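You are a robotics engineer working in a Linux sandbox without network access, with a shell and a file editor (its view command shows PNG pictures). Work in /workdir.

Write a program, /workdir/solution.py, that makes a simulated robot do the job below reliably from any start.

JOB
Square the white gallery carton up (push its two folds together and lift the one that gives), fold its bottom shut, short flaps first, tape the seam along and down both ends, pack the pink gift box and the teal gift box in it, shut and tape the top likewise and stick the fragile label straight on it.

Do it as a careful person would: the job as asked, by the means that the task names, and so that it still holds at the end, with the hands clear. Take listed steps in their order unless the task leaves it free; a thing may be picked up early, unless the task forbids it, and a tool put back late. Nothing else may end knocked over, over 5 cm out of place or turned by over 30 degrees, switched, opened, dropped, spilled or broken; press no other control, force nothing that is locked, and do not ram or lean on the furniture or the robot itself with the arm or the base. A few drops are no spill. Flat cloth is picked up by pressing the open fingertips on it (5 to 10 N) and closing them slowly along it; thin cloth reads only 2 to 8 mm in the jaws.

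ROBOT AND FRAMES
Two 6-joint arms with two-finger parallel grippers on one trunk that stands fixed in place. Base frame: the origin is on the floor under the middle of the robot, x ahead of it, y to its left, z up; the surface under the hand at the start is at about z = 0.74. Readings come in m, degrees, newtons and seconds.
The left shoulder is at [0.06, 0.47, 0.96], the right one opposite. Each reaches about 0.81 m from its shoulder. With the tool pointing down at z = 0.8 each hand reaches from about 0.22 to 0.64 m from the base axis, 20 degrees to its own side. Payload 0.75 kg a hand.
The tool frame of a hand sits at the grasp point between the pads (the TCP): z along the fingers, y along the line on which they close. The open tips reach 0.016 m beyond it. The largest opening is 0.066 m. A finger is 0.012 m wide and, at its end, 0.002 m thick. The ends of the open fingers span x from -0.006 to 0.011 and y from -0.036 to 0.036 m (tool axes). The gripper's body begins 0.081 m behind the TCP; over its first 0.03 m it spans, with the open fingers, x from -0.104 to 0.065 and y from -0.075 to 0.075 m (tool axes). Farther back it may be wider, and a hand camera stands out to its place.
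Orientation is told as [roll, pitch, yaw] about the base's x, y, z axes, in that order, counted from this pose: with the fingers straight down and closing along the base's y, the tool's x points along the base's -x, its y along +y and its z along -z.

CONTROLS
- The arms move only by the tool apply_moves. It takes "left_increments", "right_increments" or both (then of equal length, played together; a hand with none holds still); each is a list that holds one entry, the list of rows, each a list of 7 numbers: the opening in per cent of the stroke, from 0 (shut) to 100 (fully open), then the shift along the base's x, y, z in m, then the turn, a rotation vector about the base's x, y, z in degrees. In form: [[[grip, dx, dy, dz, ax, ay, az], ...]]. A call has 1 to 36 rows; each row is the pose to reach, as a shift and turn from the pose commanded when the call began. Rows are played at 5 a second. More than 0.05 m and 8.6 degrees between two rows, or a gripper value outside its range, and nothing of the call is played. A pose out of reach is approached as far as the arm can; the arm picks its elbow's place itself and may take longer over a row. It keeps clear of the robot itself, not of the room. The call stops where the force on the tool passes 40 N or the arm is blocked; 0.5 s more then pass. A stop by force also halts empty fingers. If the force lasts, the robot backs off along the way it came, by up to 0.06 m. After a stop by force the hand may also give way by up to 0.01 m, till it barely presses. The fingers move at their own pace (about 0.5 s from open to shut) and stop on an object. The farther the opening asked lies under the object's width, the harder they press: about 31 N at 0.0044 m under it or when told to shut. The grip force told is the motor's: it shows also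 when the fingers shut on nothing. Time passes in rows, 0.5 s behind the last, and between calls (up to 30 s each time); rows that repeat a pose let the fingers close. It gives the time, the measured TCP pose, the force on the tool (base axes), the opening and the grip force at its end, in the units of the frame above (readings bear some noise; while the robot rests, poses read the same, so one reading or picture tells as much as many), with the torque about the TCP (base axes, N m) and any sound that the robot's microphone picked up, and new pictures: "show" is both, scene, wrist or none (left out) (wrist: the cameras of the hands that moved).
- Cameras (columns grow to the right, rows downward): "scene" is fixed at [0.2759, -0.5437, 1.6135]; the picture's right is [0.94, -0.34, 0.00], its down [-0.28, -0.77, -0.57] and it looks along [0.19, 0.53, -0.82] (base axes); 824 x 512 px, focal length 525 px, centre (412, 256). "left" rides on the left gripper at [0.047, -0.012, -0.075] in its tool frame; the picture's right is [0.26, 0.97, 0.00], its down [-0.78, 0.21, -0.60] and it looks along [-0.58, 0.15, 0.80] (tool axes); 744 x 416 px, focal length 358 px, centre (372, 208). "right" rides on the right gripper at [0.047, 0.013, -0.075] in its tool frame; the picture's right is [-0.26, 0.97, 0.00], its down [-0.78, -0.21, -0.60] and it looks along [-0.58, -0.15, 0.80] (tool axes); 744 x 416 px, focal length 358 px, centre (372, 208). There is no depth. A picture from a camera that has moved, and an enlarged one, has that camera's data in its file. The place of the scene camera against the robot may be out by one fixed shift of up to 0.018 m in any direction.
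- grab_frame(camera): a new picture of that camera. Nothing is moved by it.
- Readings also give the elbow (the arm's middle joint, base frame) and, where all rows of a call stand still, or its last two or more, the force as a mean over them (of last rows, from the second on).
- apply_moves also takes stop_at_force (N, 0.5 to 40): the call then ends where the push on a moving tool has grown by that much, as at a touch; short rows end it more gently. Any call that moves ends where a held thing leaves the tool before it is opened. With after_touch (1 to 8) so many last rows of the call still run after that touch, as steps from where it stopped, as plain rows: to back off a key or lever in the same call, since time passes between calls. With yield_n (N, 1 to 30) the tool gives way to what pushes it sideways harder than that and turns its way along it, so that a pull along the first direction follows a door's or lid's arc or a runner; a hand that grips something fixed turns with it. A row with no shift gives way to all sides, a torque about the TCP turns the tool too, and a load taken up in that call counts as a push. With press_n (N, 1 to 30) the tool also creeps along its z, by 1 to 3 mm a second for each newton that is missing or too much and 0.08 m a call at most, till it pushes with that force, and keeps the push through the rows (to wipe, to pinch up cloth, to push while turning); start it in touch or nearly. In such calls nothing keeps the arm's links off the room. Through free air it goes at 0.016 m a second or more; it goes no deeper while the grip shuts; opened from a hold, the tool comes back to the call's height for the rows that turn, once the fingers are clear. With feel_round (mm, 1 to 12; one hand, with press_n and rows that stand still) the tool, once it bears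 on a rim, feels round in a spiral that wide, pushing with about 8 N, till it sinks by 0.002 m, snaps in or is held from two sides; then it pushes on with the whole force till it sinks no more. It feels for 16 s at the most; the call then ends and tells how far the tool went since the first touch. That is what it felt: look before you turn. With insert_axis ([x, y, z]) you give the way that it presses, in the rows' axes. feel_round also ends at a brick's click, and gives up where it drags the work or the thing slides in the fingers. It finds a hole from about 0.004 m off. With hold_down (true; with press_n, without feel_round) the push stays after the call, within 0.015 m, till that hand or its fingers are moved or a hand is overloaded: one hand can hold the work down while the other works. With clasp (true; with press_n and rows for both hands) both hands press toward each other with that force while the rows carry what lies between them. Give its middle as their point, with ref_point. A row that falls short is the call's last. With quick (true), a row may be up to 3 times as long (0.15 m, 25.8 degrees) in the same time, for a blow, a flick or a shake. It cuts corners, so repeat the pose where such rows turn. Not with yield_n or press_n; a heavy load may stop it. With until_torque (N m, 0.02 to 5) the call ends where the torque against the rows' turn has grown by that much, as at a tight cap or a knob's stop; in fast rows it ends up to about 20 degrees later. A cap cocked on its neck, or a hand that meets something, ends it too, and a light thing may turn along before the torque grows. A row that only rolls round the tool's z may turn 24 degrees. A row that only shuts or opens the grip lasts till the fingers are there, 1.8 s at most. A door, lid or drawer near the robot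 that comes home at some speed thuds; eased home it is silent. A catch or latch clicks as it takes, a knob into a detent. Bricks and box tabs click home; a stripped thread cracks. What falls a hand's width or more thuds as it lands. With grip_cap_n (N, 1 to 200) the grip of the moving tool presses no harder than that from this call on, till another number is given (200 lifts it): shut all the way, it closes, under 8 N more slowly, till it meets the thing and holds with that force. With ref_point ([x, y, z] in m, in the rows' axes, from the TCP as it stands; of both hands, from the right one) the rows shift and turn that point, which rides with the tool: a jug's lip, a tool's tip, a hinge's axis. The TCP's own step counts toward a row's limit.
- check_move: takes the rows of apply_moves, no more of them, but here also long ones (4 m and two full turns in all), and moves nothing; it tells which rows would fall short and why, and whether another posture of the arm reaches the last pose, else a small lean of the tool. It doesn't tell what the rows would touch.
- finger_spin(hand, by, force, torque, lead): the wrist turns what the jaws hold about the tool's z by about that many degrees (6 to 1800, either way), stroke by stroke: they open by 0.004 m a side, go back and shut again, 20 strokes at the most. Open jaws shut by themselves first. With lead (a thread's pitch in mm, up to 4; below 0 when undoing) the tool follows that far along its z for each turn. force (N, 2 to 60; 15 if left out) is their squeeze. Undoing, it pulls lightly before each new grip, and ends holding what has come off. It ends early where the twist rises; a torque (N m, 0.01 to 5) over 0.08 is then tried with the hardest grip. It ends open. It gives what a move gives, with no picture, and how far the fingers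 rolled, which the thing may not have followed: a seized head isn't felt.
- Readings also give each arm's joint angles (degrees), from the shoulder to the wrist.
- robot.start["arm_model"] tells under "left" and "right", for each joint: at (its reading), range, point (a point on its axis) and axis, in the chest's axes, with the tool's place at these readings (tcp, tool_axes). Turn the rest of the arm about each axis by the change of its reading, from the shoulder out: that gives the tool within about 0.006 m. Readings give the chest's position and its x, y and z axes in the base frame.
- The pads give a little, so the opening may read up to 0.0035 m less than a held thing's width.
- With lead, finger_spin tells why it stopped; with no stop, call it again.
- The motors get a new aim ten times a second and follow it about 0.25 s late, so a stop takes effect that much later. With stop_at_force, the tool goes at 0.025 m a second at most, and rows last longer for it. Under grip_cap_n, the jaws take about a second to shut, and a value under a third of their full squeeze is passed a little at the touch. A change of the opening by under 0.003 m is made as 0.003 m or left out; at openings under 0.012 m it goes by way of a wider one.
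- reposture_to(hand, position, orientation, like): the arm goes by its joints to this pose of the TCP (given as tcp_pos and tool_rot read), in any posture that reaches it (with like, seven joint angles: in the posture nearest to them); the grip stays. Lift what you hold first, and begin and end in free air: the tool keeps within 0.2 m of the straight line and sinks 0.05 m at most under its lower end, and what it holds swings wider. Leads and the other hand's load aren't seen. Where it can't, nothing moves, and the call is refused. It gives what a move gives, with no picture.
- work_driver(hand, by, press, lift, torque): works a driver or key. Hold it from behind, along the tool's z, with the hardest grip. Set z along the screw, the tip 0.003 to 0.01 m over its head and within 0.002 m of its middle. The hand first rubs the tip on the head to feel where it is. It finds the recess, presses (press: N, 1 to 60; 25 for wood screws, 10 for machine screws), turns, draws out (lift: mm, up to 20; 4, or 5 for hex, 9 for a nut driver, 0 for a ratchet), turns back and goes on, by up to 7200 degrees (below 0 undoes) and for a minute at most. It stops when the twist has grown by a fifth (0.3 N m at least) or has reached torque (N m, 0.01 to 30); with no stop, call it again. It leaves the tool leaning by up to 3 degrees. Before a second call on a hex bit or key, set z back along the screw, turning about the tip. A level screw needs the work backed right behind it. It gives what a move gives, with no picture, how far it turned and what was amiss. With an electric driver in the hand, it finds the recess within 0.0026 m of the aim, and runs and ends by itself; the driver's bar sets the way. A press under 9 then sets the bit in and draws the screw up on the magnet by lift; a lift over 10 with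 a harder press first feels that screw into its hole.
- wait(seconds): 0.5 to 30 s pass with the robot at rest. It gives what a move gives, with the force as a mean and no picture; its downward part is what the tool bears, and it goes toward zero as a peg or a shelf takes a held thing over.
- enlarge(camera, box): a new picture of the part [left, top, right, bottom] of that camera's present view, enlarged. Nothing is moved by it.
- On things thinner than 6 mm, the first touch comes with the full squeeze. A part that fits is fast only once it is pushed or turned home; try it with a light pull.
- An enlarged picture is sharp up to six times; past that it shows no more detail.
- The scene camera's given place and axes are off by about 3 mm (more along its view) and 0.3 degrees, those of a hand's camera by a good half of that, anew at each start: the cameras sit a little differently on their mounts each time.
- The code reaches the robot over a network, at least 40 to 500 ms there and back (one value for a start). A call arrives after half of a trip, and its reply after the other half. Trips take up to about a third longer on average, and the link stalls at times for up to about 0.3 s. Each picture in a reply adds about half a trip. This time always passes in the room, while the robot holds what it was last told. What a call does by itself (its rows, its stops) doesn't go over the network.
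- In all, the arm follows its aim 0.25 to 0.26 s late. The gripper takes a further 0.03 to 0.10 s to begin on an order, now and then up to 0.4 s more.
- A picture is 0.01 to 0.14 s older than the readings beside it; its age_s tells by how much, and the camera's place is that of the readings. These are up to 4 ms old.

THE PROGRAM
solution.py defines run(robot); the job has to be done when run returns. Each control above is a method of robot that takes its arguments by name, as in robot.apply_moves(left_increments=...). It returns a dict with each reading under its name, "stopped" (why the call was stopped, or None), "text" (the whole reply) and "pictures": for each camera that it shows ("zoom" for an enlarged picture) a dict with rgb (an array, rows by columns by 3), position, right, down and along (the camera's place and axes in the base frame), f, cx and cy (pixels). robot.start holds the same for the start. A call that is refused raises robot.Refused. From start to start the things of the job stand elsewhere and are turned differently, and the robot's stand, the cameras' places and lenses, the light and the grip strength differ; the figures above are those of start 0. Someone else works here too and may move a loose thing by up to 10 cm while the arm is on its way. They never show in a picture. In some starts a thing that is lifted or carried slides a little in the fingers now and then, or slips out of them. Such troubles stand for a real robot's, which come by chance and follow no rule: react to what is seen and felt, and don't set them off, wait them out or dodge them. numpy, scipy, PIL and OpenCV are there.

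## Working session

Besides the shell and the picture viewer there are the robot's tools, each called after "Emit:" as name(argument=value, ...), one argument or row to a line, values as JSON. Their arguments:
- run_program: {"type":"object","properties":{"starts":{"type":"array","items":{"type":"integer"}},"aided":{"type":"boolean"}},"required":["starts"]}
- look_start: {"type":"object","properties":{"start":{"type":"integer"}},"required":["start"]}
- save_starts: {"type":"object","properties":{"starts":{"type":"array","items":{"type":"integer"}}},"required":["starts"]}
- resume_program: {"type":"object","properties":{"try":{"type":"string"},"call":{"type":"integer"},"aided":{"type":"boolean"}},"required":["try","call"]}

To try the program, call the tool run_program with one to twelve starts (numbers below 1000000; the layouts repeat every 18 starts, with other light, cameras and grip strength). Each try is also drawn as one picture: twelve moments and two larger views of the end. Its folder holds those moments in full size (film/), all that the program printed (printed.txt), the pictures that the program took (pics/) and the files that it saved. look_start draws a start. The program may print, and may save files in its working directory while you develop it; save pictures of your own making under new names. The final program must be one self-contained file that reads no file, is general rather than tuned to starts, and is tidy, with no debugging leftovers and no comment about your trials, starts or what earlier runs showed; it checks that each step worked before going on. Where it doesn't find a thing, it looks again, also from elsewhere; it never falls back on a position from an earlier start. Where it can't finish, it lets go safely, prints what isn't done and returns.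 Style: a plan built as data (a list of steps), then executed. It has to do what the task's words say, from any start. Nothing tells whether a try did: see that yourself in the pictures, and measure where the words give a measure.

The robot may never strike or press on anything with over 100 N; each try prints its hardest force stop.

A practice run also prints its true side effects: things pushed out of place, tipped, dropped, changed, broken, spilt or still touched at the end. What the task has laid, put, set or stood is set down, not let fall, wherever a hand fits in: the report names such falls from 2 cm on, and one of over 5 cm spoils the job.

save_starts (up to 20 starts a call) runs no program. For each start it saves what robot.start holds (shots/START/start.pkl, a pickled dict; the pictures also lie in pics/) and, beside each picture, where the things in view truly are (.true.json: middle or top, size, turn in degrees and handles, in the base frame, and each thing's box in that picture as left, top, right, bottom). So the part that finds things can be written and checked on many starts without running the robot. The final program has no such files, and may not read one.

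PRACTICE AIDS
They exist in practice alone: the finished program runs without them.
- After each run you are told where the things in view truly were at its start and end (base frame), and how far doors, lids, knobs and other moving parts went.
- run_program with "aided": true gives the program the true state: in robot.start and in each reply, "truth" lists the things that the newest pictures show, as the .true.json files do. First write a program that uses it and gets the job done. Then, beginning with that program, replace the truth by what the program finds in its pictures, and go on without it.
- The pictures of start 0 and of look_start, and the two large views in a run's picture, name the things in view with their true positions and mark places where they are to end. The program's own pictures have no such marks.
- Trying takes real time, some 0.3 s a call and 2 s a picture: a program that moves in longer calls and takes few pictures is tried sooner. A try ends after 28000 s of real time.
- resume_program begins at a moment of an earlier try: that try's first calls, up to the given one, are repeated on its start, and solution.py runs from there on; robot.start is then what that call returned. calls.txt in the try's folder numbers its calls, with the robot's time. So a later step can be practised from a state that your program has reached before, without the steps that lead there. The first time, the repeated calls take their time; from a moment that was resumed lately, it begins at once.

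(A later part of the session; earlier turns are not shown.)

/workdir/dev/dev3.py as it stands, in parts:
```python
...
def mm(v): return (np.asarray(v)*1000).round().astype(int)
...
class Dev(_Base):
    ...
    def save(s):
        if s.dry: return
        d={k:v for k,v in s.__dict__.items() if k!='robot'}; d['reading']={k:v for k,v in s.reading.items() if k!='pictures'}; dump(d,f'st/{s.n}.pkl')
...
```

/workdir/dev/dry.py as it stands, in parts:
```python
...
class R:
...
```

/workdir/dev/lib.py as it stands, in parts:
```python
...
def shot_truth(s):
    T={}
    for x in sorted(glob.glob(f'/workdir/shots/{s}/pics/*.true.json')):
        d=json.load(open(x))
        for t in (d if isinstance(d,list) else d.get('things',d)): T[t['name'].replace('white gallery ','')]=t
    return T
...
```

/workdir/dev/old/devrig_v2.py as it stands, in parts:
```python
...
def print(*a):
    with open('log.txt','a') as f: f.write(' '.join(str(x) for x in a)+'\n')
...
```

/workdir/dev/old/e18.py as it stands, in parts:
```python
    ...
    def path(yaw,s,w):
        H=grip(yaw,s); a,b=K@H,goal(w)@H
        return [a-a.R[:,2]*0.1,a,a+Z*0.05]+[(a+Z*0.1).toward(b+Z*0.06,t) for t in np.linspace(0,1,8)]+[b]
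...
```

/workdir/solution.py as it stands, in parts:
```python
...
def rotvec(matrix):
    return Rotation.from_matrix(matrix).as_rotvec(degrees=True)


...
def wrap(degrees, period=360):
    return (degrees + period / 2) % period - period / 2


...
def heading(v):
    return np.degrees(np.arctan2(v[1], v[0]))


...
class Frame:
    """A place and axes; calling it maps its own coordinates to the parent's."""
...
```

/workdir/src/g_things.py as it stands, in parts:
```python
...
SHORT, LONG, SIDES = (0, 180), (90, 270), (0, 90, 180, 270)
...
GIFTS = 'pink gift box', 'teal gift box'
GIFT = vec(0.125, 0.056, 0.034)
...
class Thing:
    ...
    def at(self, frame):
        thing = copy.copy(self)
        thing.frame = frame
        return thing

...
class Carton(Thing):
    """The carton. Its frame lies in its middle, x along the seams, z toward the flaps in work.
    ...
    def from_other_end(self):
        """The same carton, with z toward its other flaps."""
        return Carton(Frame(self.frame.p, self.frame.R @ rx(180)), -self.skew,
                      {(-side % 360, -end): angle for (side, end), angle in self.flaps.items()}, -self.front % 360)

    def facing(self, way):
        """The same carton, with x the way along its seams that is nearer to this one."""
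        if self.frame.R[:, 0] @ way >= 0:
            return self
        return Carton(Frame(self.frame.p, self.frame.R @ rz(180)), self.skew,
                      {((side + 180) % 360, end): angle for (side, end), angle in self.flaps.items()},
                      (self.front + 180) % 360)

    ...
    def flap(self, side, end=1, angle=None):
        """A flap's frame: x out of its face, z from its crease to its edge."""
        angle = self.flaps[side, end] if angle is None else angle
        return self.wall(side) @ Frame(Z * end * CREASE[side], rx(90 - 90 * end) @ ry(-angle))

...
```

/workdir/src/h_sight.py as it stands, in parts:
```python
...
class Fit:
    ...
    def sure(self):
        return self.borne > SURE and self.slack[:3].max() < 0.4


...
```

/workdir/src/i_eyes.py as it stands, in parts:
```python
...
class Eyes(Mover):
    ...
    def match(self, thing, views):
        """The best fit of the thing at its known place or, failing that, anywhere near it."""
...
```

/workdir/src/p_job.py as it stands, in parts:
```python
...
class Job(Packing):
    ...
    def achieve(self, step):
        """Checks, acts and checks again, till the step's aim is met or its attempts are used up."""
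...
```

```bash
cd /workdir; cat src/o_pack.py src/p_job.py dev/dev3.py dev/dry.py dev/lib.py dev/mk dev/mklay.py
```

```text
# --------------------------------------------------------- packing and label

GENTLE_GRIP = 12
FLOOR = -0.045    # the inside of the shut bottom, in the carton's frame
RELAY_PLACES = [Frame(vec(0.41, y, TABLE_TOP), rz(-55)) for y in (-0.05, -0.03, -0.07)]    # both hands reach these
LABEL_PINCH = 0.017


def gift_grip(turn, pitch, along, depth):
    return placed(rz(turn) @ vec(along, 0, GIFT[2] - depth), aimed(turn, pitch), TIP)


class Packing(Taping):
    """Puts the gift boxes crosswise on the carton's floor, and the label on its top."""

    def __init__(self, robot):
        super().__init__(robot)
        self.contents = {}    # gift box: its place along the carton
        self.label_laid = False

    def in_carton(self, name):
        return (np.abs(self.things['carton'].frame.local(self.things[name].frame.p)[:2]) < vec(LENGTH, WIDTH) / 2).all()

    def is_packed(self, name):
        carton = self.see('carton')
        if self.in_carton(name):
            floor = carton.frame(grid((-0.09, 0.09), (-0.06, 0.06), 0.005) + Z * (FLOOR + GIFT[2]))
            view = self.look('right', name, floor.mean(0), 0.3, Z, 15)
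            self.rest('right')
            share = view.likeness(self.things[name].colour, view.project(floor)[None]).mean()
            print('share', name, round(share, 2))
            if share > 0.08:
                fit = self.match(self.things[name], [view])
                box = self.things.pop(name)
                self.contents[name] = carton.frame.local((fit.thing if fit.sure() else box).frame.p)[0]
                return True
        self.see(name)
        return False

    def pack(self, name):
        try:
            self.put_in(name)
        except NoPosture:
            if self.held:
                raise
            self.relay(name)

    def take_gift(self, h, name, above, grip):
        self.go(h, above.toward(grip, 0.55))
        self.settle(h)
        self.go(h, grip, 0.01)
        self.take(h, name, (GIFT[1] - 0.006, GIFT[1] + 0.003), GENTLE_GRIP)

    def relay(self, name):
        """Moves a gift box to where the right hand can take it."""
        def relaying_a_box(turn, pitch, along, place):
            grip = gift_grip(turn, pitch, along, 0.02)
            here, there = self.things[name].frame @ grip, place @ Frame(Z * 0, rz(-turn)) @ grip
            return [here + Z * 0.06, here, here + Z * 0.045, there + Z * 0.045, there + Z * 0.001, there + Z * 0.06]

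        def options():
            return [(turn, pitch, along, place) for place in RELAY_PLACES if self.room(name, [place]) > 0.012
                    for along in (0, -0.02, 0.02, 0.04) for pitch in (20, 10, 30, 40) for turn in (0, 180)]

        h = 'left' if self.things[name].frame.p[1] > -0.12 else 'right'
        path = relaying_a_box(*self.close_in(h, name, relaying_a_box, options, STROKE))
        self.take_gift(h, name, *path[:2])
        self.go(h, path[2:4])
        self.go(h, path[4], 0.008)
        self.release(h, STROKE)
        self.go(h, path[5])

    def put_in(self, name):
        """The first box goes toward the end whose flap stands straighter, the second one beside it."""
        carton = self.things['carton']
        if self.contents:
            first, = self.contents.values()
            x = first - np.sign(first) * (GIFT[1] + 0.01)
        else:
            x = -0.042 if carton.flaps[0, 1] > carton.flaps[180, 1] else 0.042

        def inside(turn, x, height):
            return carton.frame @ Frame(vec(x, 0, FLOOR + height), ry(-310 * x) @ rz(-90 - turn))

        def packing_a_box(turn):
            grip = gift_grip(turn, 23, 0.035, 0.013)
            here = self.things[name].frame @ grip
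            way = [inside(turn, *place) @ grip for place in ((0, 0.19), (0, 0.05), (x, 0.045), (x, 0.008 + abs(x) / 7))]
            return [here + Z * 0.06, here, here + Z * 0.2] + way

        turn, = self.close_in('right', name, packing_a_box, lambda: [(0,), (180,)], STROKE, ('carton',))
        path = packing_a_box(turn)
        self.take_gift('right', name, *path[:2])
        self.go('right', path[2:4])
        self.settle('right')
        self.go('right', path[4], 0.01)
        self.go('right', path[5:], 0.005, turn=2)
        self.release('right', 0.062, carton.frame @ Frame(vec(x, 0, FLOOR), rz(-90 - turn)))
        self.go('right', path[5:2:-1], 0.01)

    def label_place(self):
        """On the front flap, along the seam."""
        carton = self.things['carton']
        return carton.level() @ Frame(vec(0, 0.031 * sind(carton.front), LID), rz(180))

    def is_labelled(self):
        self.see('carton')
        if not self.label_laid:
            return False
        place = self.label_place()
        self.things['label'] = Thing(place, LABEL_SHAPE, 'red', LABEL_BAND)
        return self.see('label').frame.near(place, 0.03, 10)

    def stick_label(self):
        """Takes the label by the end that stands out of its feeder, lets the other end touch down and
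        lowers it in an arc; then dabs it down."""
        def pinch(roll, out=0.0):
            frame = self.things['feeder'].frame
            return placed(frame(LABEL_PINCH - LABEL_END - out, 0, 0), frame.R @ aimed(0, 80, roll), TIP)

        def lay(roll, angle):
            place = self.label_place()
            point = X * LABEL_END + ry(angle) @ X * (LABEL_PINCH - 2 * LABEL_END + 0.001)
            return placed(place(point), place.R @ aimed(0, 65, roll), TIP)

        def taking_the_label(roll):
            return [pinch(roll, 0.05), pinch(roll), pinch(roll, 0.04) + Z * 0.05]

        def laying_the_label(roll):
            return [lay(roll, 39) + Z * 0.05, lay(roll, 39), lay(roll, 5), lay(roll, 5) - self.label_place().R[:, 0] * 0.035]

        def dab(yaw, pitch, roll, x, height=0.0):
            place = self.label_place()
            return touching(place(x, 0, height), place.R @ aimed(yaw, pitch, roll))

        def dabbing_the_label(*option):
            return [dab(*option, 0.04, 0.03), dab(*option, 0.04), dab(*option, -0.048)]

        if self.label_laid:
            raise Trouble('the label does not lie straight on the carton')
        if 'left' not in self.held:
            rolls = [option for _, option, _ in self.choose('left', laying_the_label, [(90,), (-90,)], 0.008, ('carton',))]
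            roll, = self.close_in('left', 'feeder', taking_the_label, lambda: rolls, 0.024)
            self.go('left', pinch(roll), 0.01)
            self.settle('left')
            self.go('left', 0.0, hold=3, options={'grip_cap_n': FULL_GRIP})
            label = Thing(self.things['feeder'].frame, LABEL_SHAPE)
            self.hold('left', 'label', label, label.frame.inverse() @ self.aim('left'))
            self.go('left', pinch(roll, 0.01) + Z * 0.01, 0.004)
            self.go('left', [pinch(roll, 0.04) + Z * 0.05, pinch(roll, 0.04) + Z * 0.1], 0.008)
        roll = 90 * np.sign(self.held['left'].grip.R[2, 1] * aimed(0, 80, 90)[2, 1])
        self.approach('left', laying_the_label, [(roll,)], None, ('carton',))
        self.see('carton', 'left')
        self.go('left', lay(roll, 39) + Z * 0.012, 0.01)
        self.settle('left')
        self.go('left', [lay(roll, angle) for angle in (39, 34, 28, 22, 16, 10)], 0.004)
        self.settle('left', tries=1)
        self.go('left', lay(roll, 5), 0.004)
        self.label_laid = True
        self.release('left', 0.008, self.label_place())
        self.go('left', [lay(roll, 5) + self.label_place().R @ vec(-back, 0, up)
                         for back, up in ((0.012, 0), (0.035, 0.003), (0.045, 0.03))], 0.003)
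        where = self.approach('left', dabbing_the_label, [
            (yaw, pitch, turn) for pitch in (55, 65) for yaw in (0, -15) for turn in (0, 180, 90, -90)], 0.0, ('carton', 'label'))
        for x in (0.04, 0.01, -0.02, -0.048):
            self.go('left', [dab(*where, x, 0.018), dab(*where, x, 0.004), self.pressing('left', dab(*where, x), -Z * 6),
                             dab(*where, x, 0.018)], 0.004)


# ------------------------------------------------------------------ the job

class Job(Packing):
    def __init__(self, robot):
        super().__init__(robot)
        self.calibrated = False
        self.things['clutter'] = Thing(Frame(Z * TABLE_TOP), CLUTTER_SHAPE)

    def is_calibrated(self):
        return self.calibrated

    def get_bearings(self):
        for h in HANDS:
            self.repose(h, self.q(h))
        self.find_flat_carton()
        self.calibrated = self.calibrate()

    def all_found(self):
        return 'clutter' not in self.things

    def find_things(self):
        wanted = {name: Thing(Frame(Z * TABLE_TOP), GIFT_SHAPE, name.split()[0], GIFT_LID) for name in GIFTS}
        wanted['gun'] = Gun(Frame(Z * 0)).on_table()
        wanted['feeder'] = Thing(Frame(Z * 0), FEEDER_SHAPE, 'white', LABEL_WHITE).on_table()
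        for name, thing in wanted.items():
            if name not in self.things:
                self.search(name, thing)
        del self.things['clutter']

    def recover(self, trouble=None):
        """Gets the hands clear and sets down what they hold, except the label while there is hope for it."""
        for h in HANDS:
            if h in self.held and isinstance(trouble, Slipped):
                self.release(h, self.opening[h])
            elif h in self.held and self.held[h].name == 'carton':
                self.go(h, self.aim(h) - Z * (self.carried(h).boxes().lowest() - TABLE_TOP), 0.008)
                self.release(h, 0.03)
        for h in HANDS:
            self.withdraw(h)
        for h, held in list(self.held.items()):
            if held.name == 'gun':
                self.lay_gun(held.thing.frame)
            elif held.name != 'label' or trouble is None:
                self.put_down(h, held.thing.frame)
            self.rest(h)

    def achieve(self, step):
        """Checks, acts and checks again, till the step's aim is met or its attempts are used up."""
        for attempt in range(step.attempts + 1):
            try:
                if step.check(self, *step.arguments):
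                    return True
                if attempt < step.attempts:
                    step.act(self, *step.arguments)
                    for h in HANDS:
                        self.withdraw(h)
            except Trouble as trouble:
                print(f'{step.what}: {trouble}')
                with contextlib.suppress(Trouble):
                    self.recover(trouble)
        return False


Step = namedtuple('Step', 'what check act arguments attempts', defaults=((), 4))


def shutting(end):
    return [Step(f'stand the carton with its {end} up', Job.stands, Job.stand, (end, FOLDING_PLACE), 6),
            Step(f'fold the short flaps of the {end}', Job.short_flaps_shut, Job.fold_short_flaps, (), 6),
            Step(f'fold the long flaps of the {end}', Job.long_flaps_folded, Job.fold_long_flaps),
            Step(f'tape the {end}', Job.is_taped, Job.tape)]


PLAN = [Step('find the carton and calibrate on it', Job.is_calibrated, Job.get_bearings),
        Step('find the other things', Job.all_found, Job.find_things),
        Step('square the carton up', Job.is_square, Job.square_up, (), 10),
        *shutting('bottom'),
        Step('turn the carton over', Job.stands, Job.stand, ('top', FILLING_PLACE), 8),
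        *[Step(f'pack the {name}', Job.is_packed, Job.pack, (name,), 8) for name in GIFTS],
        *shutting('top'),
        Step('put the gun back', Job.gun_is_home, Job.return_gun),
        Step('stick the label on', Job.is_labelled, Job.stick_label)]


def run(robot):
    job = Job(robot)
    for i, step in enumerate(PLAN):
        if not job.achieve(step):
            with contextlib.suppress(Trouble):
                job.recover()
            print('Not done: ' + '; '.join(later.what for later in PLAN[i:]))
            return
    print('The carton is packed, taped and labelled.')
import os, glob, pickle, builtins, time
def print(*a):
    with open('log.txt','a') as f: f.write(' '.join(str(x) for x in a)+'\n')
np.set_printoptions(suppress=True,linewidth=200)
class _P(pickle.Pickler):
    def reducer_override(s,o):
        if isinstance(o,type) and globals().get(o.__name__) is o and o.__module__ not in('builtins',) and not o.__module__.startswith(('numpy','scipy')): return eval,(f'__import__("builtins")._G["{o.__name__}"]',)
        return NotImplemented
builtins._G=globals()
def _get(s): d={k:v for k,v in s.__dict__.items() if k!='tints'}; d['rgb']=cv2.imencode('.jpg',s.rgb,[cv2.IMWRITE_JPEG_QUALITY,97,cv2.IMWRITE_JPEG_SAMPLING_FACTOR,cv2.IMWRITE_JPEG_SAMPLING_FACTOR_444])[1]; return d
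def _set(s,d): s.__dict__.update(d); s.rgb=cv2.imdecode(d['rgb'],1)
View.__getstate__=_get; View.__setstate__=_set
def dump(o,path):
    os.makedirs(os.path.dirname(path),exist_ok=True)
    with open(path,'wb') as f: _P(f).dump(o)
def mm(v): return (np.asarray(v)*1000).round().astype(int)
_Base=globals().get('Job',Eyes)
class Dev(_Base):
    def __init__(s,robot):
        super().__init__(robot); s.n=0; s.truth={}; s.t0=time.time(); s.dry=type(robot).__name__=='R'
        if globals().get('RESUME'):
            d=pickle.load(open(glob.glob(f'/workdir/runs/{RESUME[0]}*')[0]+f'/st/{RESUME[1]}.pkl','rb')); d.pop('dry',0); d.pop('t0',0); s.__dict__.update(d)
        s.note(robot.start)
    def note(s,r):
        for t in r.get('truth') or []: s.truth[t['name'].replace('white gallery ','')]={**t,'n':s.n}
    def save(s):
        if s.dry: return
        d={k:v for k,v in s.__dict__.items() if k!='robot'}; d['reading']={k:v for k,v in s.reading.items() if k!='pictures'}; dump(d,f'st/{s.n}.pkl')
    def call(s,name,**k):
        r=super().call(name,**k); s.n+=1; s.note(r)
        extra=[l for l in r.get('text','').split('\n') if l and not l.startswith(('time','left_','right_','chest','left joints','right joints','stopped in','stops so far'))]
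        if extra and name not in('grab_frame','enlarge'): print('  TEXT',s.n,str(extra)[:150])
        if r.get('stopped'): print('  STOP',s.n,r['stopped'][:110])
        return r
    def picture(s,camera,name=None,points=None):
        v=super().picture(camera,name,points)
        if not s.dry: dump(dict(view=v,name=name,camera=camera,truth=s.truth,things=s.things,pose={h:s.pose(h) for h in HANDS}),f'v/{s.n:04}.pkl')
        return v
    def st(s,*hs):
        for h in hs or HANDS:
            print(f"  [{s.n}] t={s.reading['time']:.0f} {h[0]} p{s.pose(h).p.round(4)} e{mm(s.pose(h).p-s.aim(h).p)} F{s.force(h)} w{s.width(h)} g{s.reading[h+'_gripper_force']}")
def why(g,h,frames,opening,ignore=(),skip=2):
    "prints what limits a path"
    tool=g.tool(h,opening,skip)
    parts={'trunk':TRUNK,'table':TABLE,**{n:t.boxes() for n,t in g.things.items() if n not in ignore}}
    if other(h) not in ignore: parts['other']=arm_boxes(g.arms[other(h)],g.goal[other(h)],g.tool(other(h)))
    for q in sorted(g.arms[h].solve(frames),key=lambda q:-leeway(q).min())[:1]:
        print(' leeway',leeway(q).round().tolist(),'q4',q[:,4].round().tolist(),'q2min',q[:,2].min().round())
        if np.isfinite(q).all() and leeway(q).min()>-10:
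            b=arm_boxes(g.arms[h],q,tool)
            for n,p in parts.items():
                d=b.gaps(p,0.02)
                if d.min()<0.015:
                    i=int(np.argmin(d)); k=np.argmin([Boxes(b.middle[i:i+1,j:j+1],b.axes[i:i+1,j:j+1],b.half[i:i+1,j:j+1]).gaps(p)[0] for j in range(b.middle.shape[1])])
                    print('   ',n,mm(d).tolist(),'box',k,'of',b.middle.shape[1])
def run(robot):
    g=Dev(robot)
    try: experiment(g)
    except Trouble as e:
        import traceback; print('TROUBLE',e,[f'{f.name}:{f.lineno}' for f in traceback.extract_tb(e.__traceback__)][1:])
    g.save(); print('end call',g.n,'real',round(time.time()-g.t0),'cpu',round(time.process_time()))
"dry run with ideal perception: dry.py [starts] [v]"
exec(open('/workdir/dev/lib.py').read())
import traceback
V='v' in sys.argv
def print(*a):
    if V: _print(*a)
LAY=pickle.load(open('/workdir/dev/layouts.pkl','rb'))
class R:
    class Refused(Exception): pass
class Dry(Job):
    def __init__(s,k):
        r=R(); r.start=pickle.load(open(f'/workdir/shots/{k}/start.pkl','rb')); s.started=False
        super().__init__(r); s.started=True; s.T=T=LAY[k]; s.calls=0; s.rows=0; s.low=[]; s.taped=set(); s.pics=0
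        for h in HANDS: s.command[h]=s.read_pose(h)
        c=T['carton']; C=flat_carton().moved(0,0,c['yaw']+90); s.things={'carton':C.at(C.frame+vec(*(c['centre'][:2]-C.base().p[:2]),0))}
        s.things['board']=Thing(Frame(vec(c['centre'][0]+0.27,0,TABLE_TOP)),BOARD_SHAPE)
        for n in GIFTS: s.things[n]=Thing(Frame([*T[n]['centre'][:2],.74],rz(T[n]['yaw'])),GIFT_SHAPE,n[:4],GIFT_LID)
        t=T['red tape gun']; s.things['gun']=Gun(Frame(t['centre'],rz(t['yaw'])))
        t=T['fragile label']; s.things['feeder']=Thing(Frame(t['centre'],rz(t['yaw']+90)),FEEDER_SHAPE,'white',LABEL_WHITE)
        s.calibrated=True
    def q(s,h): return s.goal[h] if s.started else super().q(h)
    def pose(s,h):
        f=s.aim(h)
        if sys._getframe(1).f_code.co_name=='lift_fold':
            s.k=getattr(s,'k',0)+1; P=LEAD if h=='left' else fingertip(-1); return f+Z*(TABLE_TOP+(0.0035 if s.k==3 else 0)-f(P)[2])
        return f
    def call(s,name,**k): s.calls+=1; return {'stopped':None}
    def play(s,tracks,hold=0,**o):
        s.rows+=len(s.orders(tracks))
        f=sys._getframe(1)
        while f.f_code.co_name in('move','go','sweep','press','travel','approach','close_in','lift_off'): f=f.f_back
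        for h,(q,op) in tracks.items():
            q=np.array(q); b=arm_boxes(s.arms[h],q,s.tool(h,max(op),1))
            parts={'trunk':TRUNK,**{n:t.boxes() for n,t in s.things.items() if n not in('carton','label')}}
            if len(tracks)==1: parts['other']=s.own_boxes(other(h))
            else: parts['other']=arm_boxes(s.arms[other(h)],np.array(tracks[other(h)][0]),s.tool(other(h),min(tracks[other(h)][1])))
            for n,p in parts.items():
                d=b.gaps(p,0.02).min()
                if d<0.003 and not (f.f_code.co_name=='tip_over' and n=='other') and not (n in GIFTS+('gun','feeder') and f.f_code.co_name in('take','take_gift','take_gun','release','put_down','put_in','relay','stick_label')): s.low.append(f'{f.f_code.co_name}:{f.f_lineno} {h[0]}-{n} {d*1000:.0f}')
        super().play(tracks,hold,**o)
    def width(s,h): return s.opening[h]
    def take(s,h,name,widths,force=0): s.opening[h]=np.mean(widths); w=s.width; s.width=lambda h:np.mean(widths); super().take(h,name,widths); del s.width
    def see(s,name,*hands):
        s.clear_view(s.things[name].edges()[0],[h for h in HANDS if h not in hands]); s.pics+=1+len(hands); return s.things[name]
    def see_gun(s,*a): pass
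    def is_taped(s):
        if s.end not in s.taped: return False
        c=s.things['carton']
        for h,sg in (('right',-1),('left',1)): s.travel(h,s.lookouts(h,c.frame(sg*0.1035,0,0.03),[0.22],c.frame.R@unit(Z+X*sg),25)[0],STROKE); s.rest(h)
        return True
    def tape(s): super().tape(); s.taped.add(s.end)
    def is_packed(s,n):
        if s.in_carton(n): s.travel('right',s.lookouts('right',s.things['carton'].frame(0,0,-0.01),[0.3],Z,15)[0],STROKE); s.rest('right'); s.contents[n]=s.things['carton'].frame.local(s.things.pop(n).frame.p)[0]; return True
    def approach(s,h,path,*a,**k):
        o=super().approach(h,path,*a,**k); print('    ',h,path.__name__,[x for x in o if not isinstance(x,Frame)],round(s.best,2)); s.scores.append((float(round(s.best,2)),path.__name__)); return o
    def choose(s,*a,**k):
        if a[1].__name__==os.environ.get('WHY'):
            globals()['print']=_print
            for o in a[2][eval(os.environ.get('SL','slice(4)'))]: _print([x for x in o if not isinstance(x,Frame)]); why(s,a[0],a[1](*o),a[3],a[4] if len(a)>4 else ())
            globals()['print']=lambda *a:0
        r=super().choose(*a,**k); s.best=r[0][0]; return r
def one(k):
    g=Dry(k); g.scores=[]; t0=time.time()
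    try:
        for st in PLAN[2:]:
            print(st.what,g.calls)
            for a in range(5):
                if getattr(g,st.check.__name__)(*st.arguments): break
                getattr(g,st.act.__name__)(*st.arguments)
                for h in HANDS: g.withdraw(h)
            else: raise Trouble('not achieved')
        res='ok'
    except Trouble as e:
        res=f'{st.what}: {e} '+str([f'{f.name}:{f.lineno}' for f in traceback.extract_tb(e.__traceback__)][1:-1])
        if 'w' in sys.argv:
            tb=e.__traceback__
            while tb.tb_next: tb=tb.tb_next
            L=tb.tb_frame.f_locals
            if 'options' in L:
                _print(len(L['options']),'options'); globals()['print']=_print
                for o in L['options'][:int(os.environ.get('N',4))]: _print(o); why(g,L['h'],L['path'](*o),L['opening'],L['ignore'])
    _print(k,res,[x for x in sorted(set(g.scores)) if x[0]<0.4],sorted(set(g.low)),flush=True)
if __name__=='__main__':
    ks=[int(x) for x in sys.argv[1:] if x.isdigit()] or range(18)
    import multiprocessing as mp
    if len(ks)==1: one(ks[0])
    else:
        with mp.Pool(2) as p: p.map(one,ks,1)
"loads the sources for offline use"
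import glob,pickle,builtins,json,sys,os,time
for _f in sorted(glob.glob('/workdir/src/[a-y]_*.py')): exec(compile(open(_f).read(),_f,'exec'))
_print=print
if os.path.exists('/workdir/dev/dev3.py'): exec(open('/workdir/dev/dev3.py').read()); print=_print
np.set_printoptions(suppress=True,linewidth=200)
def rundir(run): return glob.glob(f'/workdir/runs/{run}*')[0]
def state(run,n): return pickle.load(open(rundir(run)+f'/st/{n}.pkl','rb'))
from PIL import Image
def loadpic(path):
    p=json.load(open(path[:-4]+'.json')); p['rgb']=np.array(Image.open(path).convert('RGB')); return p
def shot_truth(s):
    T={}
    for x in sorted(glob.glob(f'/workdir/shots/{s}/pics/*.true.json')):
        d=json.load(open(x))
        for t in (d if isinstance(d,list) else d.get('things',d)): T[t['name'].replace('white gallery ','')]=t
    return T
def plan_view(v,F,xr,yr,res=0.0005,grid=0.02):
    xs=np.arange(xr[0],xr[1],res); ys=np.arange(yr[1],yr[0],-res); P=F(np.stack([*np.meshgrid(xs,ys),np.zeros((len(ys),len(xs)))],-1))
    im=cv2.remap(v.rgb,v.project(P).astype(np.float32),None,cv2.INTER_LINEAR)
    if grid:
        for x in np.arange(np.ceil(xr[0]/grid),xr[1]/grid)*grid:
            u=int(round((x-xr[0])/res)); im[::3,min(u,len(xs)-1)]=(0,255,255); cv2.putText(im,f'{x*1000:.0f}',(u+1,10),0,0.35,(0,0,255))
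        for y in np.arange(np.ceil(yr[0]/grid),yr[1]/grid)*grid:
            u=int(round((yr[1]-y)/res)); im[min(u,len(ys)-1),::3]=(0,255,255); cv2.putText(im,f'{y*1000:.0f}',(1,u-2),0,0.35,(0,0,255))
    return im
def overlay(v,thing,k=1.0,box=None):
    o=Outline(v,thing); im=cv2.resize(v.rgb,None,fx=k,fy=k,interpolation=cv2.INTER_AREA if k<1 else cv2.INTER_CUBIC)
    for u,s in zip((o.pixels+0.5)*k-0.5,o.side): cv2.circle(im,tuple(int(round(x*8)) for x in u),8,(255,0,0) if s else (0,0,255),-1,cv2.LINE_AA,3)
    if box and len(o.pixels): a=np.maximum(o.pixels.min(0)*k-15,0).astype(int); b=(o.pixels.max(0)*k+15).astype(int); im=im[a[1]:b[1],a[0]:b[0]]
    return im
def show(ims,cols=1,name='m'):
    h=max(i.shape[0] for i in ims); w=max(i.shape[1] for i in ims); rows=-(-len(ims)//cols); M=np.zeros((rows*h,cols*w,3),np.uint8)
    for k,i in enumerate(ims): M[k//cols*h:k//cols*h+i.shape[0],k%cols*w:k%cols*w+i.shape[1]]=i if i.ndim==3 else i[...,None]
    Image.fromarray(M).save(f'/workdir/pics/{name}.png')
def saved(run,cam=None,name=None):
    "the saved pictures of a run"
    for f in sorted(glob.glob(rundir(run)+'/v/*.pkl')):
        d=pickle.load(open(f,'rb')); d['n']=int(f[-8:-4])
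        if cam in (None,d['camera']) and name in (None,d['name']): yield d
#!/bin/bash
# mk file [try call] : builds solution.py with the dev layer
cd /workdir; cat src/[a-y]_*.py dev/dev3.py > solution.py
if [ -n "$2" ]; then echo "RESUME=('$2',$3)" >> solution.py; fi
cat $1 >> solution.py; python3 -m py_compile solution.py && echo built
exec(open('/workdir/dev/lib.py').read())
L={}
for s in range(18):
    T=shot_truth(s)
    if 'carton' not in T: T['carton']={'centre':list(np.array(T['carton back wall']['centre'])+vec(0,0.14,0)),'yaw':-90}
    c=T['carton']['centre']; T['red tape gun']={'centre':[c[0]+0.035,c[1]-0.40,0.769],'yaw':8}
    for f in sorted(glob.glob(f'/workdir/runs/*_start*/log.txt')):
        if int(f.split('_start')[1].split('/')[0])%18==s and os.path.isdir(f[:-8]+'/v'):
            for d in saved(f.split('/')[-2]+'/'[:0],name='gun'):
                if 'red tape gun' in d['truth']: T['red tape gun']=d['truth']['red tape gun']; break
    L[s]=T; print(s,c[:2],[(T[k]['centre'][:2],T[k]['yaw']) for k in ('pink gift box','teal gift box','fragile label','red tape gun')])
pickle.dump(L,open('/workdir/dev/layouts.pkl','wb'))
```

```bash
cd /workdir; grep -n -A28 'def true_carton' dev/old/devrig_v2.py | head -60; grep -n -A8 'def K_of\|def true_gun' dev/old/devrig_v2.py; cat dev/x1.py; python3 - <<'E'
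exec(open('/workdir/dev/lib.py').read())
T=shot_truth(6)
for k,t in T.items():
    if 'carton' in k or 'label' in k: print(k,{a:b for a,b in t.items() if a not in('name','box')})
E
```

```text
91:def true_carton(g,up='bottom',near=None):
92-    "Carton from the truth, z toward the flaps named up; x heading nearest to near"
93-    if type(g.robot).__name__=='R' and isinstance(g.things.get('carton'),Carton) and getattr(g.things['carton'],'up','bottom')==up: return g.things['carton']
94-    t=g.truth; K=K_of(g); th=g.th(); mid=K(rx(-th)@Y*-WIDTH/2)
95-    z=K.R[:,0]*(-1 if up=='bottom' else 1); x=K.R[:,1]
96-    if near is not None and x@rz(near)@X<0: x=-x
97-    R=np.column_stack([x,np.cross(z,x),z]); C=Carton(Frame(mid,R))
98-    e=(K.R@rx(-th)@-Y)@R; C.skew=wrap(heading(e)-90,180)
99-    C.names={}; C.up=up
100-    for w in ('left','right','front','back'):
101-        d={'left':K.R[:,1],'right':-K.R[:,1],'front':-K.R[:,2],'back':K.R[:,2]}[w]@R; side=int(round(heading(d)/90)*90)%360; C.names[side]=w
102-        for e in ('bottom','top'): C.flaps[side,1 if e==up else -1]=t[f'carton {w} {e} flap']['now']
103-    g.things['carton']=C
104-    return C
105-def cc(g,tag='',up='bottom',near=135):
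106-    C=true_carton(g,up,near); F=C.frame
107-    print(f'[{g.n}]{tag}',F.p.round(4),f'psi {heading(F.R[:,0]):.1f} tilt {np.degrees(np.arccos(F.R[2,2])):.1f} skew {C.skew:.1f} up',[round(C.flaps[s,1]) for s in SIDES],'low',[round(C.flaps[s,-1]) for s in SIDES])
108-    return C
109-def gun_truth(g,G):
110-    t=g.truth['red tape gun']; return f"gun off {((np.array(t['centre'])-G.p)@G.R*1000).round()} handle {(G.local(t['handles'][0])*1000).round()}" if 'handles' in t else t
111-def look(g,h,P,dirs,d=0.16,opening=STROKE):
112-    "aim the hand camera at P from one of the directions (heading, elevation)"
113-    def looking(yaw,pitch,roll): R=aimed(yaw,pitch,roll); return [placed(P,R,vec(0.0,0,d-0.075))]
114-    o,q=g.choose(h,looking,dirs,opening,skip=0); print('look',o); g.travel(h,q[0],opening); return g.pic(h)
115-def true_gun(g):
116-    "gun frame from the truth, its roll about the handle taken from the hand"
117-    if type(g.robot).__name__=='R': return g.pose('right')@(Frame(vec(0.002,0,-0.012),ry(19)).inverse()@Frame(vec(-0.042,GUN_HANDLE_Y,0.0),aimed(0,35,180))).inverse()
118-    t=g.truth['red tape gun']; G=g.pose('right')@g.held.inverse(); c,hp=np.array(t['centre']),np.array(t['handles'][0])
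119-    a,b=unit(G.R@vec(-0.0935,-0.017,0)),unit(hp-c); k=np.cross(a,b)
57:def K_of(g):
58-    "carton frame from the truth: origin mid front wall inner face, x bottom->top, y toward left wall, z inward"
59-    t=g.truth; b,p=t['carton front bottom flap'],t['carton front top flap']
60-    x=unit(np.subtract(p['pivot'],b['pivot'])); y=unit(np.array(b['axis'],float)); x=unit(x-y*(x@y)); R=np.column_stack([x,y,np.cross(x,y)])
61-    return Frame(np.array(t['carton']['centre'])+R[:,2]*0.00175,R)
62-
63-def load_truth(g):
64-    t=g.truth; F=lambda k:Frame([*t[k]['centre'][:2],TABLE_TOP],rz(t[k]['yaw']))
65-    for k,n in (('pink gift box','pink'),('teal gift box','teal')):
--
115:def true_gun(g):
116-    "gun frame from the truth, its roll about the handle taken from the hand"
117-    if type(g.robot).__name__=='R': return g.pose('right')@(Frame(vec(0.002,0,-0.012),ry(19)).inverse()@Frame(vec(-0.042,GUN_HANDLE_Y,0.0),aimed(0,35,180))).inverse()
118-    t=g.truth['red tape gun']; G=g.pose('right')@g.held.inverse(); c,hp=np.array(t['centre']),np.array(t['handles'][0])
119-    a,b=unit(G.R@vec(-0.0935,-0.017,0)),unit(hp-c); k=np.cross(a,b)
120-    return Frame(c,spin(np.degrees(k))@G.R)
121-def why(g,h,frames,opening,ignore=(),skip=2):
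122-    "prints what limits a path"
123-    tool=g.tool(h,opening,skip)
def experiment(g):
    for h in HANDS: g.repose(h,g.q(h))
    g.overview=g.view('scene',g.robot.start['pictures']['scene'])
    g.things['clutter']=Thing(Frame(Z*TABLE_TOP),CLUTTER_SHAPE)
    g.find_flat_carton(); print('board',g.things['board'].frame.p,g.things['carton'].wall(90).p)
    for k in range(2):
        if g.calibrate(): break
        print('again'); g.find_flat_carton()
    C=g.things['carton']; print(g.n,'carton',mm(C.wall(270).p-g.truth['carton back wall']['centre']),heading(C.frame.R[:,0]).round(2),g.truth['carton back wall'].get('yaw'))
    for h in HANDS: print(h,g.arms[h].errors.round(1))
    print(g.scene_errors.round(1)); g.save()
    P=C.frame.p+vec(0.03,-0.35,0.02)
    g.look('right','gun',P,0.36); g.look('right','gun',P,0.26,1); g.rest('right')
    P=C.frame.p+vec(0.0,0.33,0.02); pts=P+grid((-0.17,0.2),(-0.1,0.1),0.02)
    g.look('left','pink',P,0.36); g.clear_view(pts); g.picture('scene','pink',pts)
    print({k:(t['centre'],t['yaw']) for k,t in g.truth.items() if 'carton ' not in k})
carton {'centre': [0.47, -0.02, 0.742], 'size': [0.2, 0.101, 0.004], 'yaw': -90.0, 'tilt': 0, 'foot_top_z': [0.74, 0.743]}
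carton inside {'top': [0.425, -0.02, 0.813], 'size': [0.188, 0.128], 'yaw': -90.0}
fragile label {'centre': [0.585, 0.26, 0.815], 'size': [0.076, 0.114, 0.0], 'yaw': -93.0, 'tilt': 0, 'foot_top_z': [0.814, 0.816]}
carton front bottom flap {'centre': [0.384, -0.02, 0.742], 'handles': [[0.356, 0.012, 0.742]], 'moves': 'turns', 'axis': [0.0, 1.0, 0.0], 'pivot': [0.419, -0.02, 0.742], 'now': 0.0, 'shut_open': [90.0, 0.0]}
carton left bottom flap {'centre': [0.388, 0.01, 0.748], 'handles': [[0.36, -0.012, 0.749]], 'moves': 'turns', 'axis': [0.0, -1.0, 0.03], 'pivot': [0.423, 0.01, 0.748], 'now': 0.0, 'shut_open': [90.0, 0.0]}
carton back bottom flap {'centre': [0.384, -0.16, 0.751], 'handles': [[0.356, -0.192, 0.751]], 'moves': 'turns', 'axis': [0.0, -1.0, 0.0], 'pivot': [0.419, -0.16, 0.751], 'now': 0.0, 'shut_open': [90.0, 0.0]}
label feeder {'centre': [0.611, 0.259, 0.777], 'size': [0.12, 0.118, 0.075], 'yaw': -93.0, 'tilt': 0, 'foot_top_z': [0.74, 0.815]}
carton right bottom flap {'centre': [0.388, -0.19, 0.744], 'handles': [[0.36, -0.168, 0.743]], 'moves': 'turns', 'axis': [0.0, 1.0, -0.03], 'pivot': [0.423, -0.19, 0.744], 'now': -0.0, 'shut_open': [90.0, 0.0]}
carton left wall {'centre': [0.47, 0.01, 0.748], 'moves': 'turns', 'axis': [-1.0, 0.0, 0.0], 'pivot': [0.47, -0.06, 0.749], 'now': 2.0, 'shut_open': [90.0, 0.0]}
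carton back wall {'centre': [0.47, -0.16, 0.751], 'moves': 'turns', 'axis': [-1.0, 0.0, 0.0], 'pivot': [0.47, -0.26, 0.749], 'now': 178.0, 'shut_open': [90.0, 0.0]}
carton right wall {'centre': [0.47, -0.19, 0.744], 'moves': 'turns', 'axis': [-1.0, 0.0, 0.0], 'pivot': [0.47, -0.12, 0.743], 'now': 2.0, 'shut_open': [90.0, 0.0]}
carton left top flap {'centre': [0.552, 0.01, 0.748], 'handles': [[0.58, 0.01, 0.748]], 'moves': 'turns', 'axis': [0.0, 1.0, -0.03], 'pivot': [0.517, 0.01, 0.748], 'now': 0.0, 'shut_open': [90.0, 0.0]}
carton front top flap {'centre': [0.556, -0.02, 0.742], 'handles': [[0.584, -0.02, 0.742]], 'moves': 'turns', 'axis': [0.0, -1.0, 0.0], 'pivot': [0.521, -0.02, 0.742], 'now': 0.0, 'shut_open': [90.0, 0.0]}
carton back top flap {'centre': [0.556, -0.16, 0.751], 'handles': [[0.584, -0.16, 0.751]], 'moves': 'turns', 'axis': [0.0, 1.0, 0.0], 'pivot': [0.521, -0.16, 0.751], 'now': 0.0, 'shut_open': [90.0, 0.0]}
```

```bash
cd /workdir; python3 - <<'E'
s=open('dev/dev3.py').read()
s=s.replace('''_Base=globals().get('Job',Eyes)''','''NAMES={90:'front',0:'left',180:'right',270:'back'}
def true_carton(T,like=None):
    "the carton from the truth, named like the one given"
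    n=max(t['n'] for k,t in T.items() if k.startswith('carton'))
    wall=max((T[k] for k in ('carton left wall','carton right wall','carton back wall') if k in T),key=lambda t:t['n'])
    th=wall['now'] if 'back' not in wall['name'] else 180-wall['now']
    C=Carton(Frame(Z*0),th-90,{(s,e):T.get(f'carton {NAMES[s]} {w} flap',{'now':0})['now'] for s in SIDES for e,w in((1,'bottom'),(-1,'top'))},90)
    A,B=[],[]
    for s in SIDES:
        t=T.get(f'carton {NAMES[s]} wall' if s!=90 else 'carton')
        if t and t['n']==n: A.append(C.wall(s).p); B.append(t['centre'])
        for e,w in((1,'bottom'),(-1,'top')):
            t=T.get(f'carton {NAMES[s]} {w} flap')
            if t and t['n']==n: A+=[C.flap(s,e).p,C.flap(s,e)(0,0,0.035)]; B+=[t['pivot'],t['centre']]
    A,B=np.array(A),np.array(B); R=Rotation.align_vectors(B-B.mean(0),A-A.mean(0))[0].as_matrix()
    C=C.at(Frame(B.mean(0)-R@A.mean(0),R)); C.res=np.abs(C.frame(A)-B).max()
    if like is not None:
        if C.frame.R[:,2]@like.frame.R[:,2]<0: C=C.from_other_end()
        C=C.facing(like.frame.R[:,0])
    return C
def tell(C): return f"{mm(C.frame.p)} psi{heading(C.frame.R[:,0]):.0f} up{C.frame.R[2,2]:.2f} sk{C.skew:.0f} {[round(C.flaps[s,1]) for s in SIDES]} {[round(C.flaps[s,-1]) for s in SIDES]}".replace(', ',',')
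def differ(C,T): return f"d{mm(C.frame.p-T.frame.p)} r{rotvec(C.frame.R@T.frame.R.T).round().astype(int)} sk{C.skew-T.skew:.0f} {[round(C.flaps[s,1]-T.flaps[s,1]) for s in SIDES]} {[round(C.flaps[s,-1]-T.flaps[s,-1]) for s in SIDES]}".replace(', ',',')
TRUE={'gun':'red tape gun','feeder':'fragile label','label':'fragile label'}
def compare(name,thing,T):
    try:
        if name=='carton': t=true_carton(T,thing); return 'T'+tell(t)+' | '+differ(thing,t)
        t=T[TRUE.get(name,name)]; c=thing.frame(0,0,GIFT[2]/2 if name in GIFTS else 0)
        return f"T{mm(t['centre'])} yaw{t.get('yaw')} tilt{t.get('tilt')} d{mm(c-t['centre'])} dyaw{wrap(heading(thing.frame.R[:,0])-t.get('yaw',0),90):.1f}"
    except Exception as e: return 'no truth '+tell(thing) if name=='carton' else 'no truth '+str(mm(thing.frame.p))
_Base=globals().get('Job',Eyes)''')
s=s.replace('''    def st(s,*hs):''','''    def match(s,thing,views):
        f=super().match(thing,views); s.lastfit=f'{len(views)}v b{f.borne:.2f} s{f.slack[:3].max():.2f}'
        if not f.sure(): print('   unsure',s.n,s.lastfit)
        return f
    def see(s,name,*hands):
        t=super().see(name,*hands); print(f'  see {s.n} {name[:6]}',getattr(s,'lastfit',''),compare(name,t,s.truth)); return t
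    def search(s,name,thing):
        t=super().search(name,thing); print(f'  search {s.n} {name[:6]}',compare(name,t,s.truth)); return t
    def approach(s,h,path,*a,**k):
        o=super().approach(h,path,*a,**k)
        if not s.dry: print('  ',s.n,h[0],path.__name__,[x for x in o if not isinstance(x,Frame)])
        return o
    def recover(s,trouble=None):
        import traceback
        if trouble: print('   at',s.n,[f'{f.name}:{f.lineno}' for f in traceback.extract_tb(trouble.__traceback__)][2:])
        s.troubles=getattr(s,'troubles',0)+1
        if s.troubles>globals().get('PATIENCE',0): raise KeyboardInterrupt
        super().recover(trouble)
    def st(s,*hs):''')
s=s.replace('''    except Trouble as e:
        import traceback''','''    except KeyboardInterrupt: print('halted')
    except Exception as e:
        import traceback''')
s=s.replace("print('TROUBLE',e,","print('TROUBLE',repr(e),")
open('dev/dev3.py','w').write(s)
E
cat > dev/plan.py <<'E'
def experiment(g):
    g.troubles=0
    for i,step in enumerate(PLAN):
        if i<getattr(g,'step',0): continue
        if i>=globals().get('UNTIL',99): break
        g.step=i
        def check(g,*a,step=step):
            g.save(); print(f"== {i} {step.what} @{g.n} t{g.reading['time']:.0f}"); return step.check(g,*a)
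        if not g.achieve(step._replace(check=check)): print('FAILED'); return
        g.step=i+1
    print('finished',g.reading['time'])
E
cat > dev/mk <<'E'
#!/bin/bash
# mk file [settings...] : builds solution.py with the dev layer; e.g. mk dev/plan.py "RESUME=('078',120)" UNTIL=5
cd /workdir; cat src/[a-y]_*.py dev/dev3.py $1 > solution.py; shift
for a in "$@"; do echo "$a" >> solution.py; done
python3 -m py_compile solution.py && echo built
E
dev/mk dev/plan.py UNTIL=5; sed -n '/def sheared/,/return/p' src/g_things.py | head -3; python3 dev/dry.py 6
```

```text
built
    def sheared(self, skew):
        """The carton with another skew, its front wall left where it is."""
        carton = self.bent({}, skew)
6 ok [(0.28, 'dabbing_the_label'), (0.39, 'laying_the_label')] ['run_strip:158 r-trunk 3', 'run_strip:159 r-trunk 3']
```

Emit:
run_program(
  starts=[6,2],
  aided=true,
)

```text
start 6: the program ran to its end; ended at 249 s after 79 calls; force stops 0; side effects: none; picture: runs/078_start6/film.png
truly, at the start (base frame, m): white gallery carton middle [0.47, -0.02, 0.742], turned -90.0 degrees; pink gift box middle [0.379, 0.22, 0.757], turned -93.0 degrees; white gallery carton inside top [0.425, -0.02, 0.813], turned -90.0 degrees; teal gift box middle [0.473, 0.229, 0.757], turned -105.0 degrees; fragile label middle [0.585, 0.26, 0.815], turned -93.0 degrees; white gallery carton front bottom flap middle [0.384, -0.02, 0.742], turned to 0.0 degrees (shut 90.0, open 0.0); white gallery carton left bottom flap middle [0.388, 0.01, 0.748], turned to 0.0 degrees (shut 90.0, open 0.0); white gallery carton back bottom flap middle [0.384, -0.16, 0.751], turned to 0.0 degrees (shut 90.0, open 0.0); label feeder middle [0.611, 0.259, 0.777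], turned -93.0 degrees; white gallery carton right bottom flap middle [0.388, -0.19, 0.744], turned to -0.0 degrees (shut 90.0, open 0.0); white gallery carton left wall middle [0.47, 0.01, 0.748], turned to 2.0 degrees (shut 90.0, open 0.0); white gallery carton back wall middle [0.47, -0.16, 0.751], turned to 178.0 degrees (shut 90.0, open 0.0); white gallery carton right wall middle [0.47, -0.19, 0.744], turned to 2.0 degrees (shut 90.0, open 0.0); white gallery carton left top flap middle [0.552, 0.01, 0.748], turned to 0.0 degrees (shut 90.0, open 0.0); white gallery carton front top flap middle [0.556, -0.02, 0.742], turned to 0.0 degrees (shut 90.0, open 0.0); white gallery carton back top flap middle [0.556, -0.16, 0.751], turned to 0.0 degrees (shut 90.0, open 0.0)
truly, at the end (base frame, m): white gallery carton middle [0.47, -0.02, 0.742], turned -90.0 degrees; pink gift box middle [0.379, 0.22, 0.757], turned -93.0 degrees; white gallery carton inside top [0.425, -0.02, 0.813], turned -90.0 degrees; teal gift box middle [0.473, 0.229, 0.757], turned -105.0 degrees; fragile label middle [0.585, 0.26, 0.815], turned -93.0 degrees; red tape gun middle [0.503, -0.453, 0.769], turned 10.0 degrees; white gallery carton right bottom flap middle [0.388, -0.19, 0.744], turned to -0.0 degrees (shut 90.0, open 0.0); white gallery carton back bottom flap middle [0.384, -0.16, 0.751], turned to 0.0 degrees (shut 90.0, open 0.0); white gallery carton right wall middle [0.47, -0.19, 0.744], turned to 2.0 degrees (shut 90.0, open 0.0); white gallery carton back wall middle [0.47, -0.16, 0.751], turned to 178.0 degrees (shut 90.0, open 0.0); label feeder middle [0.611, 0.259, 0.777], turned -93.0 degrees; white gallery carton right top flap middle [0.552, -0.19, 0.744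], turned to -0.0 degrees (shut 90.0, open 0.0); white gallery carton back top flap middle [0.556, -0.16, 0.751], turned to 0.0 degrees (shut 90.0, open 0.0)
truly, parts that move: white gallery carton front bottom flap turns from 90 (shut) to 0 (open) degrees: 0 at the start, 0 to 0 on the way, 0 at the end; white gallery carton left bottom flap turns from 90 (shut) to 0 (open) degrees: 0 at the start, 0 to 0 on the way, 0 at the end; white gallery carton back bottom flap turns from 90 (shut) to 0 (open) degrees: 0 at the start, 0 to 0 on the way, 0 at the end; white gallery carton right bottom flap turns from 90 (shut) to 0 (open) degrees: -0 at the start, -0 to -0 on the way, -0 at the end; white gallery carton left wall turns from 90 (shut) to 0 (open) degrees: 2 at the start, 2 to 2 on the way, 2 at the end; white gallery carton back wall turns from 90 (shut) to 0 (open) degrees: 178 at the start, 178 to 178 on the way, 178 at the end; white gallery carton right wall turns from 90 (shut) to 0 (open) degrees: 2 at the start, 2 to 2 on the way, 2 at the end; white gallery carton left top flap turns from 90 (shut) to 0 (open) degrees: 0 at the start, 0 to 0 on the way, 0 at the end

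start 2: the program ran to its end; ended at 265 s after 93 calls; force stops 0; side effects: none; picture: runs/078_start2/film.png
truly, at the start (base frame, m): white gallery carton middle [0.52, -0.12, 0.742], turned -90.0 degrees; pink gift box middle [0.408, 0.117, 0.757], turned -95.0 degrees; white gallery carton inside top [0.475, -0.12, 0.813], turned -90.0 degrees; teal gift box middle [0.548, 0.159, 0.757], turned -75.0 degrees; fragile label middle [0.647, 0.14, 0.815], turned -91.0 degrees; white gallery carton left bottom flap middle [0.438, -0.09, 0.748], turned to 0.0 degrees (shut 90.0, open 0.0); white gallery carton front bottom flap middle [0.434, -0.12, 0.742], turned to 0.0 degrees (shut 90.0, open 0.0); white gallery carton back bottom flap middle [0.434, -0.26, 0.751], turned to 0.0 degrees (shut 90.0, open 0.0); white gallery carton left wall middle [0.52, -0.09, 0.748], turned to 2.0 degrees (shut 90.0, open 0.0); white gallery carton back wall middle [0.52, -0.26, 0.751], turned to 178.0 degrees (shut 90.0, open 0.0); white gallery carton left top flap middle [0.602, -0.09, 0.748], turned to 0.0 degrees (shut 90.0, open 0.0); white gallery carton front top flap middle [0.606, -0.12, 0.742], turned to 0.0 degrees (shut 90.0, open 0.0); white gallery carton back top flap middle [0.606, -0.26, 0.751], turned to 0.0 degrees (shut 90.0, open 0.0)
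truly, at the end (base frame, m): white gallery carton middle [0.52, -0.12, 0.742], turned -90.0 degrees; pink gift box middle [0.408, 0.117, 0.757], turned -95.0 degrees; white gallery carton inside top [0.475, -0.12, 0.813], turned -90.0 degrees; teal gift box middle [0.548, 0.159, 0.757], turned -75.0 degrees; fragile label middle [0.647, 0.14, 0.815], turned -91.0 degrees; white gallery carton right bottom flap middle [0.438, -0.29, 0.744], turned to -0.0 degrees (shut 90.0, open 0.0); white gallery carton back bottom flap middle [0.434, -0.26, 0.751], turned to 0.0 degrees (shut 90.0, open 0.0); white gallery carton right wall middle [0.52, -0.29, 0.744], turned to 2.0 degrees (shut 90.0, open 0.0); white gallery carton back wall middle [0.52, -0.26, 0.751], turned to 178.0 degrees (shut 90.0, open 0.0); red tape gun middle [0.558, -0.536, 0.769], turned 1.0 degrees; white gallery carton front bottom flap middle [0.434, -0.12, 0.742], turned to 0.0 degrees (shut 90.0, open 0.0); white gallery carton back top flap middle [0.606, -0.26, 0.751], turned to 0.0 degrees (shut 90.0, open 0.0); white gallery carton left bottom flap middle [0.438, -0.09, 0.748], turned to 0.0 degrees (shut 90.0, open 0.0); white gallery carton left wall middle [0.52, -0.09, 0.748], turned to 2.0 degrees (shut 90.0, open 0.0)
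truly, parts that move: white gallery carton left bottom flap turns from 90 (shut) to 0 (open) degrees: 0 at the start, 0 to 0 on the way, 0 at the end; white gallery carton front bottom flap turns from 90 (shut) to 0 (open) degrees: 0 at the start, 0 to 0 on the way, 0 at the end; white gallery carton back bottom flap turns from 90 (shut) to 0 (open) degrees: 0 at the start, 0 to 0 on the way, 0 at the end; white gallery carton left wall turns from 90 (shut) to 0 (open) degrees: 2 at the start, 2 to 2 on the way, 2 at the end; white gallery carton back wall turns from 90 (shut) to 0 (open) degrees: 178 at the start, 178 to 178 on the way, 178 at the end; white gallery carton left top flap turns from 90 (shut) to 0 (open) degrees: 0 at the start, 0 to 0 on the way, 0 at the end; white gallery carton front top flap turns from 90 (shut) to 0 (open) degrees: 0 at the start, 0 to 0 on the way, 0 at the end; white gallery carton back top flap turns from 90 (shut) to 0 (open) degrees: 0 at the start, 0 to 0 on the way, 0 at the end
```

```bash
cd /workdir; cat > dev/log <<'E'
#!/bin/bash
# log [run] [tail lines]
cd /workdir/runs; r=${1:-$(ls | tail -1 | cut -d_ -f1)}
for d in ${r}*; do echo "#### $d"; tail -n ${2:-200} $d/log.txt | cut -c1-${3:-220}; done
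E
chmod +x dev/log; dev/log
```

```text
#### 078_start2
== 0 find the carton and calibrate on it @0 t0
== 0 find the carton and calibrate on it @59 t132
== 1 find the other things @59 t132
  search 61 pink g T[408 117 757] yaw-95.0 tilt0 d[-2 -3  0] dyaw-0.5
  search 62 teal g T[548 159 757] yaw-75.0 tilt0 d[-3 -5  0] dyaw-0.0
  search 75 gun T[ 558 -536  769] yaw1.0 tilt0 d[-4 -3  0] dyaw0.2
find the other things: the feeder was not found
   at 93 ['search:2178', 'search:1280']
halted
end call 93 real 314 cpu 115
#### 078_start6
== 0 find the carton and calibrate on it @0 t0
== 0 find the carton and calibrate on it @51 t146
== 1 find the other things @51 t146
  search 53 pink g T[379 220 757] yaw-93.0 tilt0 d[ 1 -1  0] dyaw-0.3
  search 62 teal g T[473 229 757] yaw-105.0 tilt0 d[ 1 -1  0] dyaw-0.1
find the other things: the gun was not found
   at 79 ['search:2178', 'search:1280']
halted
end call 79 real 283 cpu 97
```

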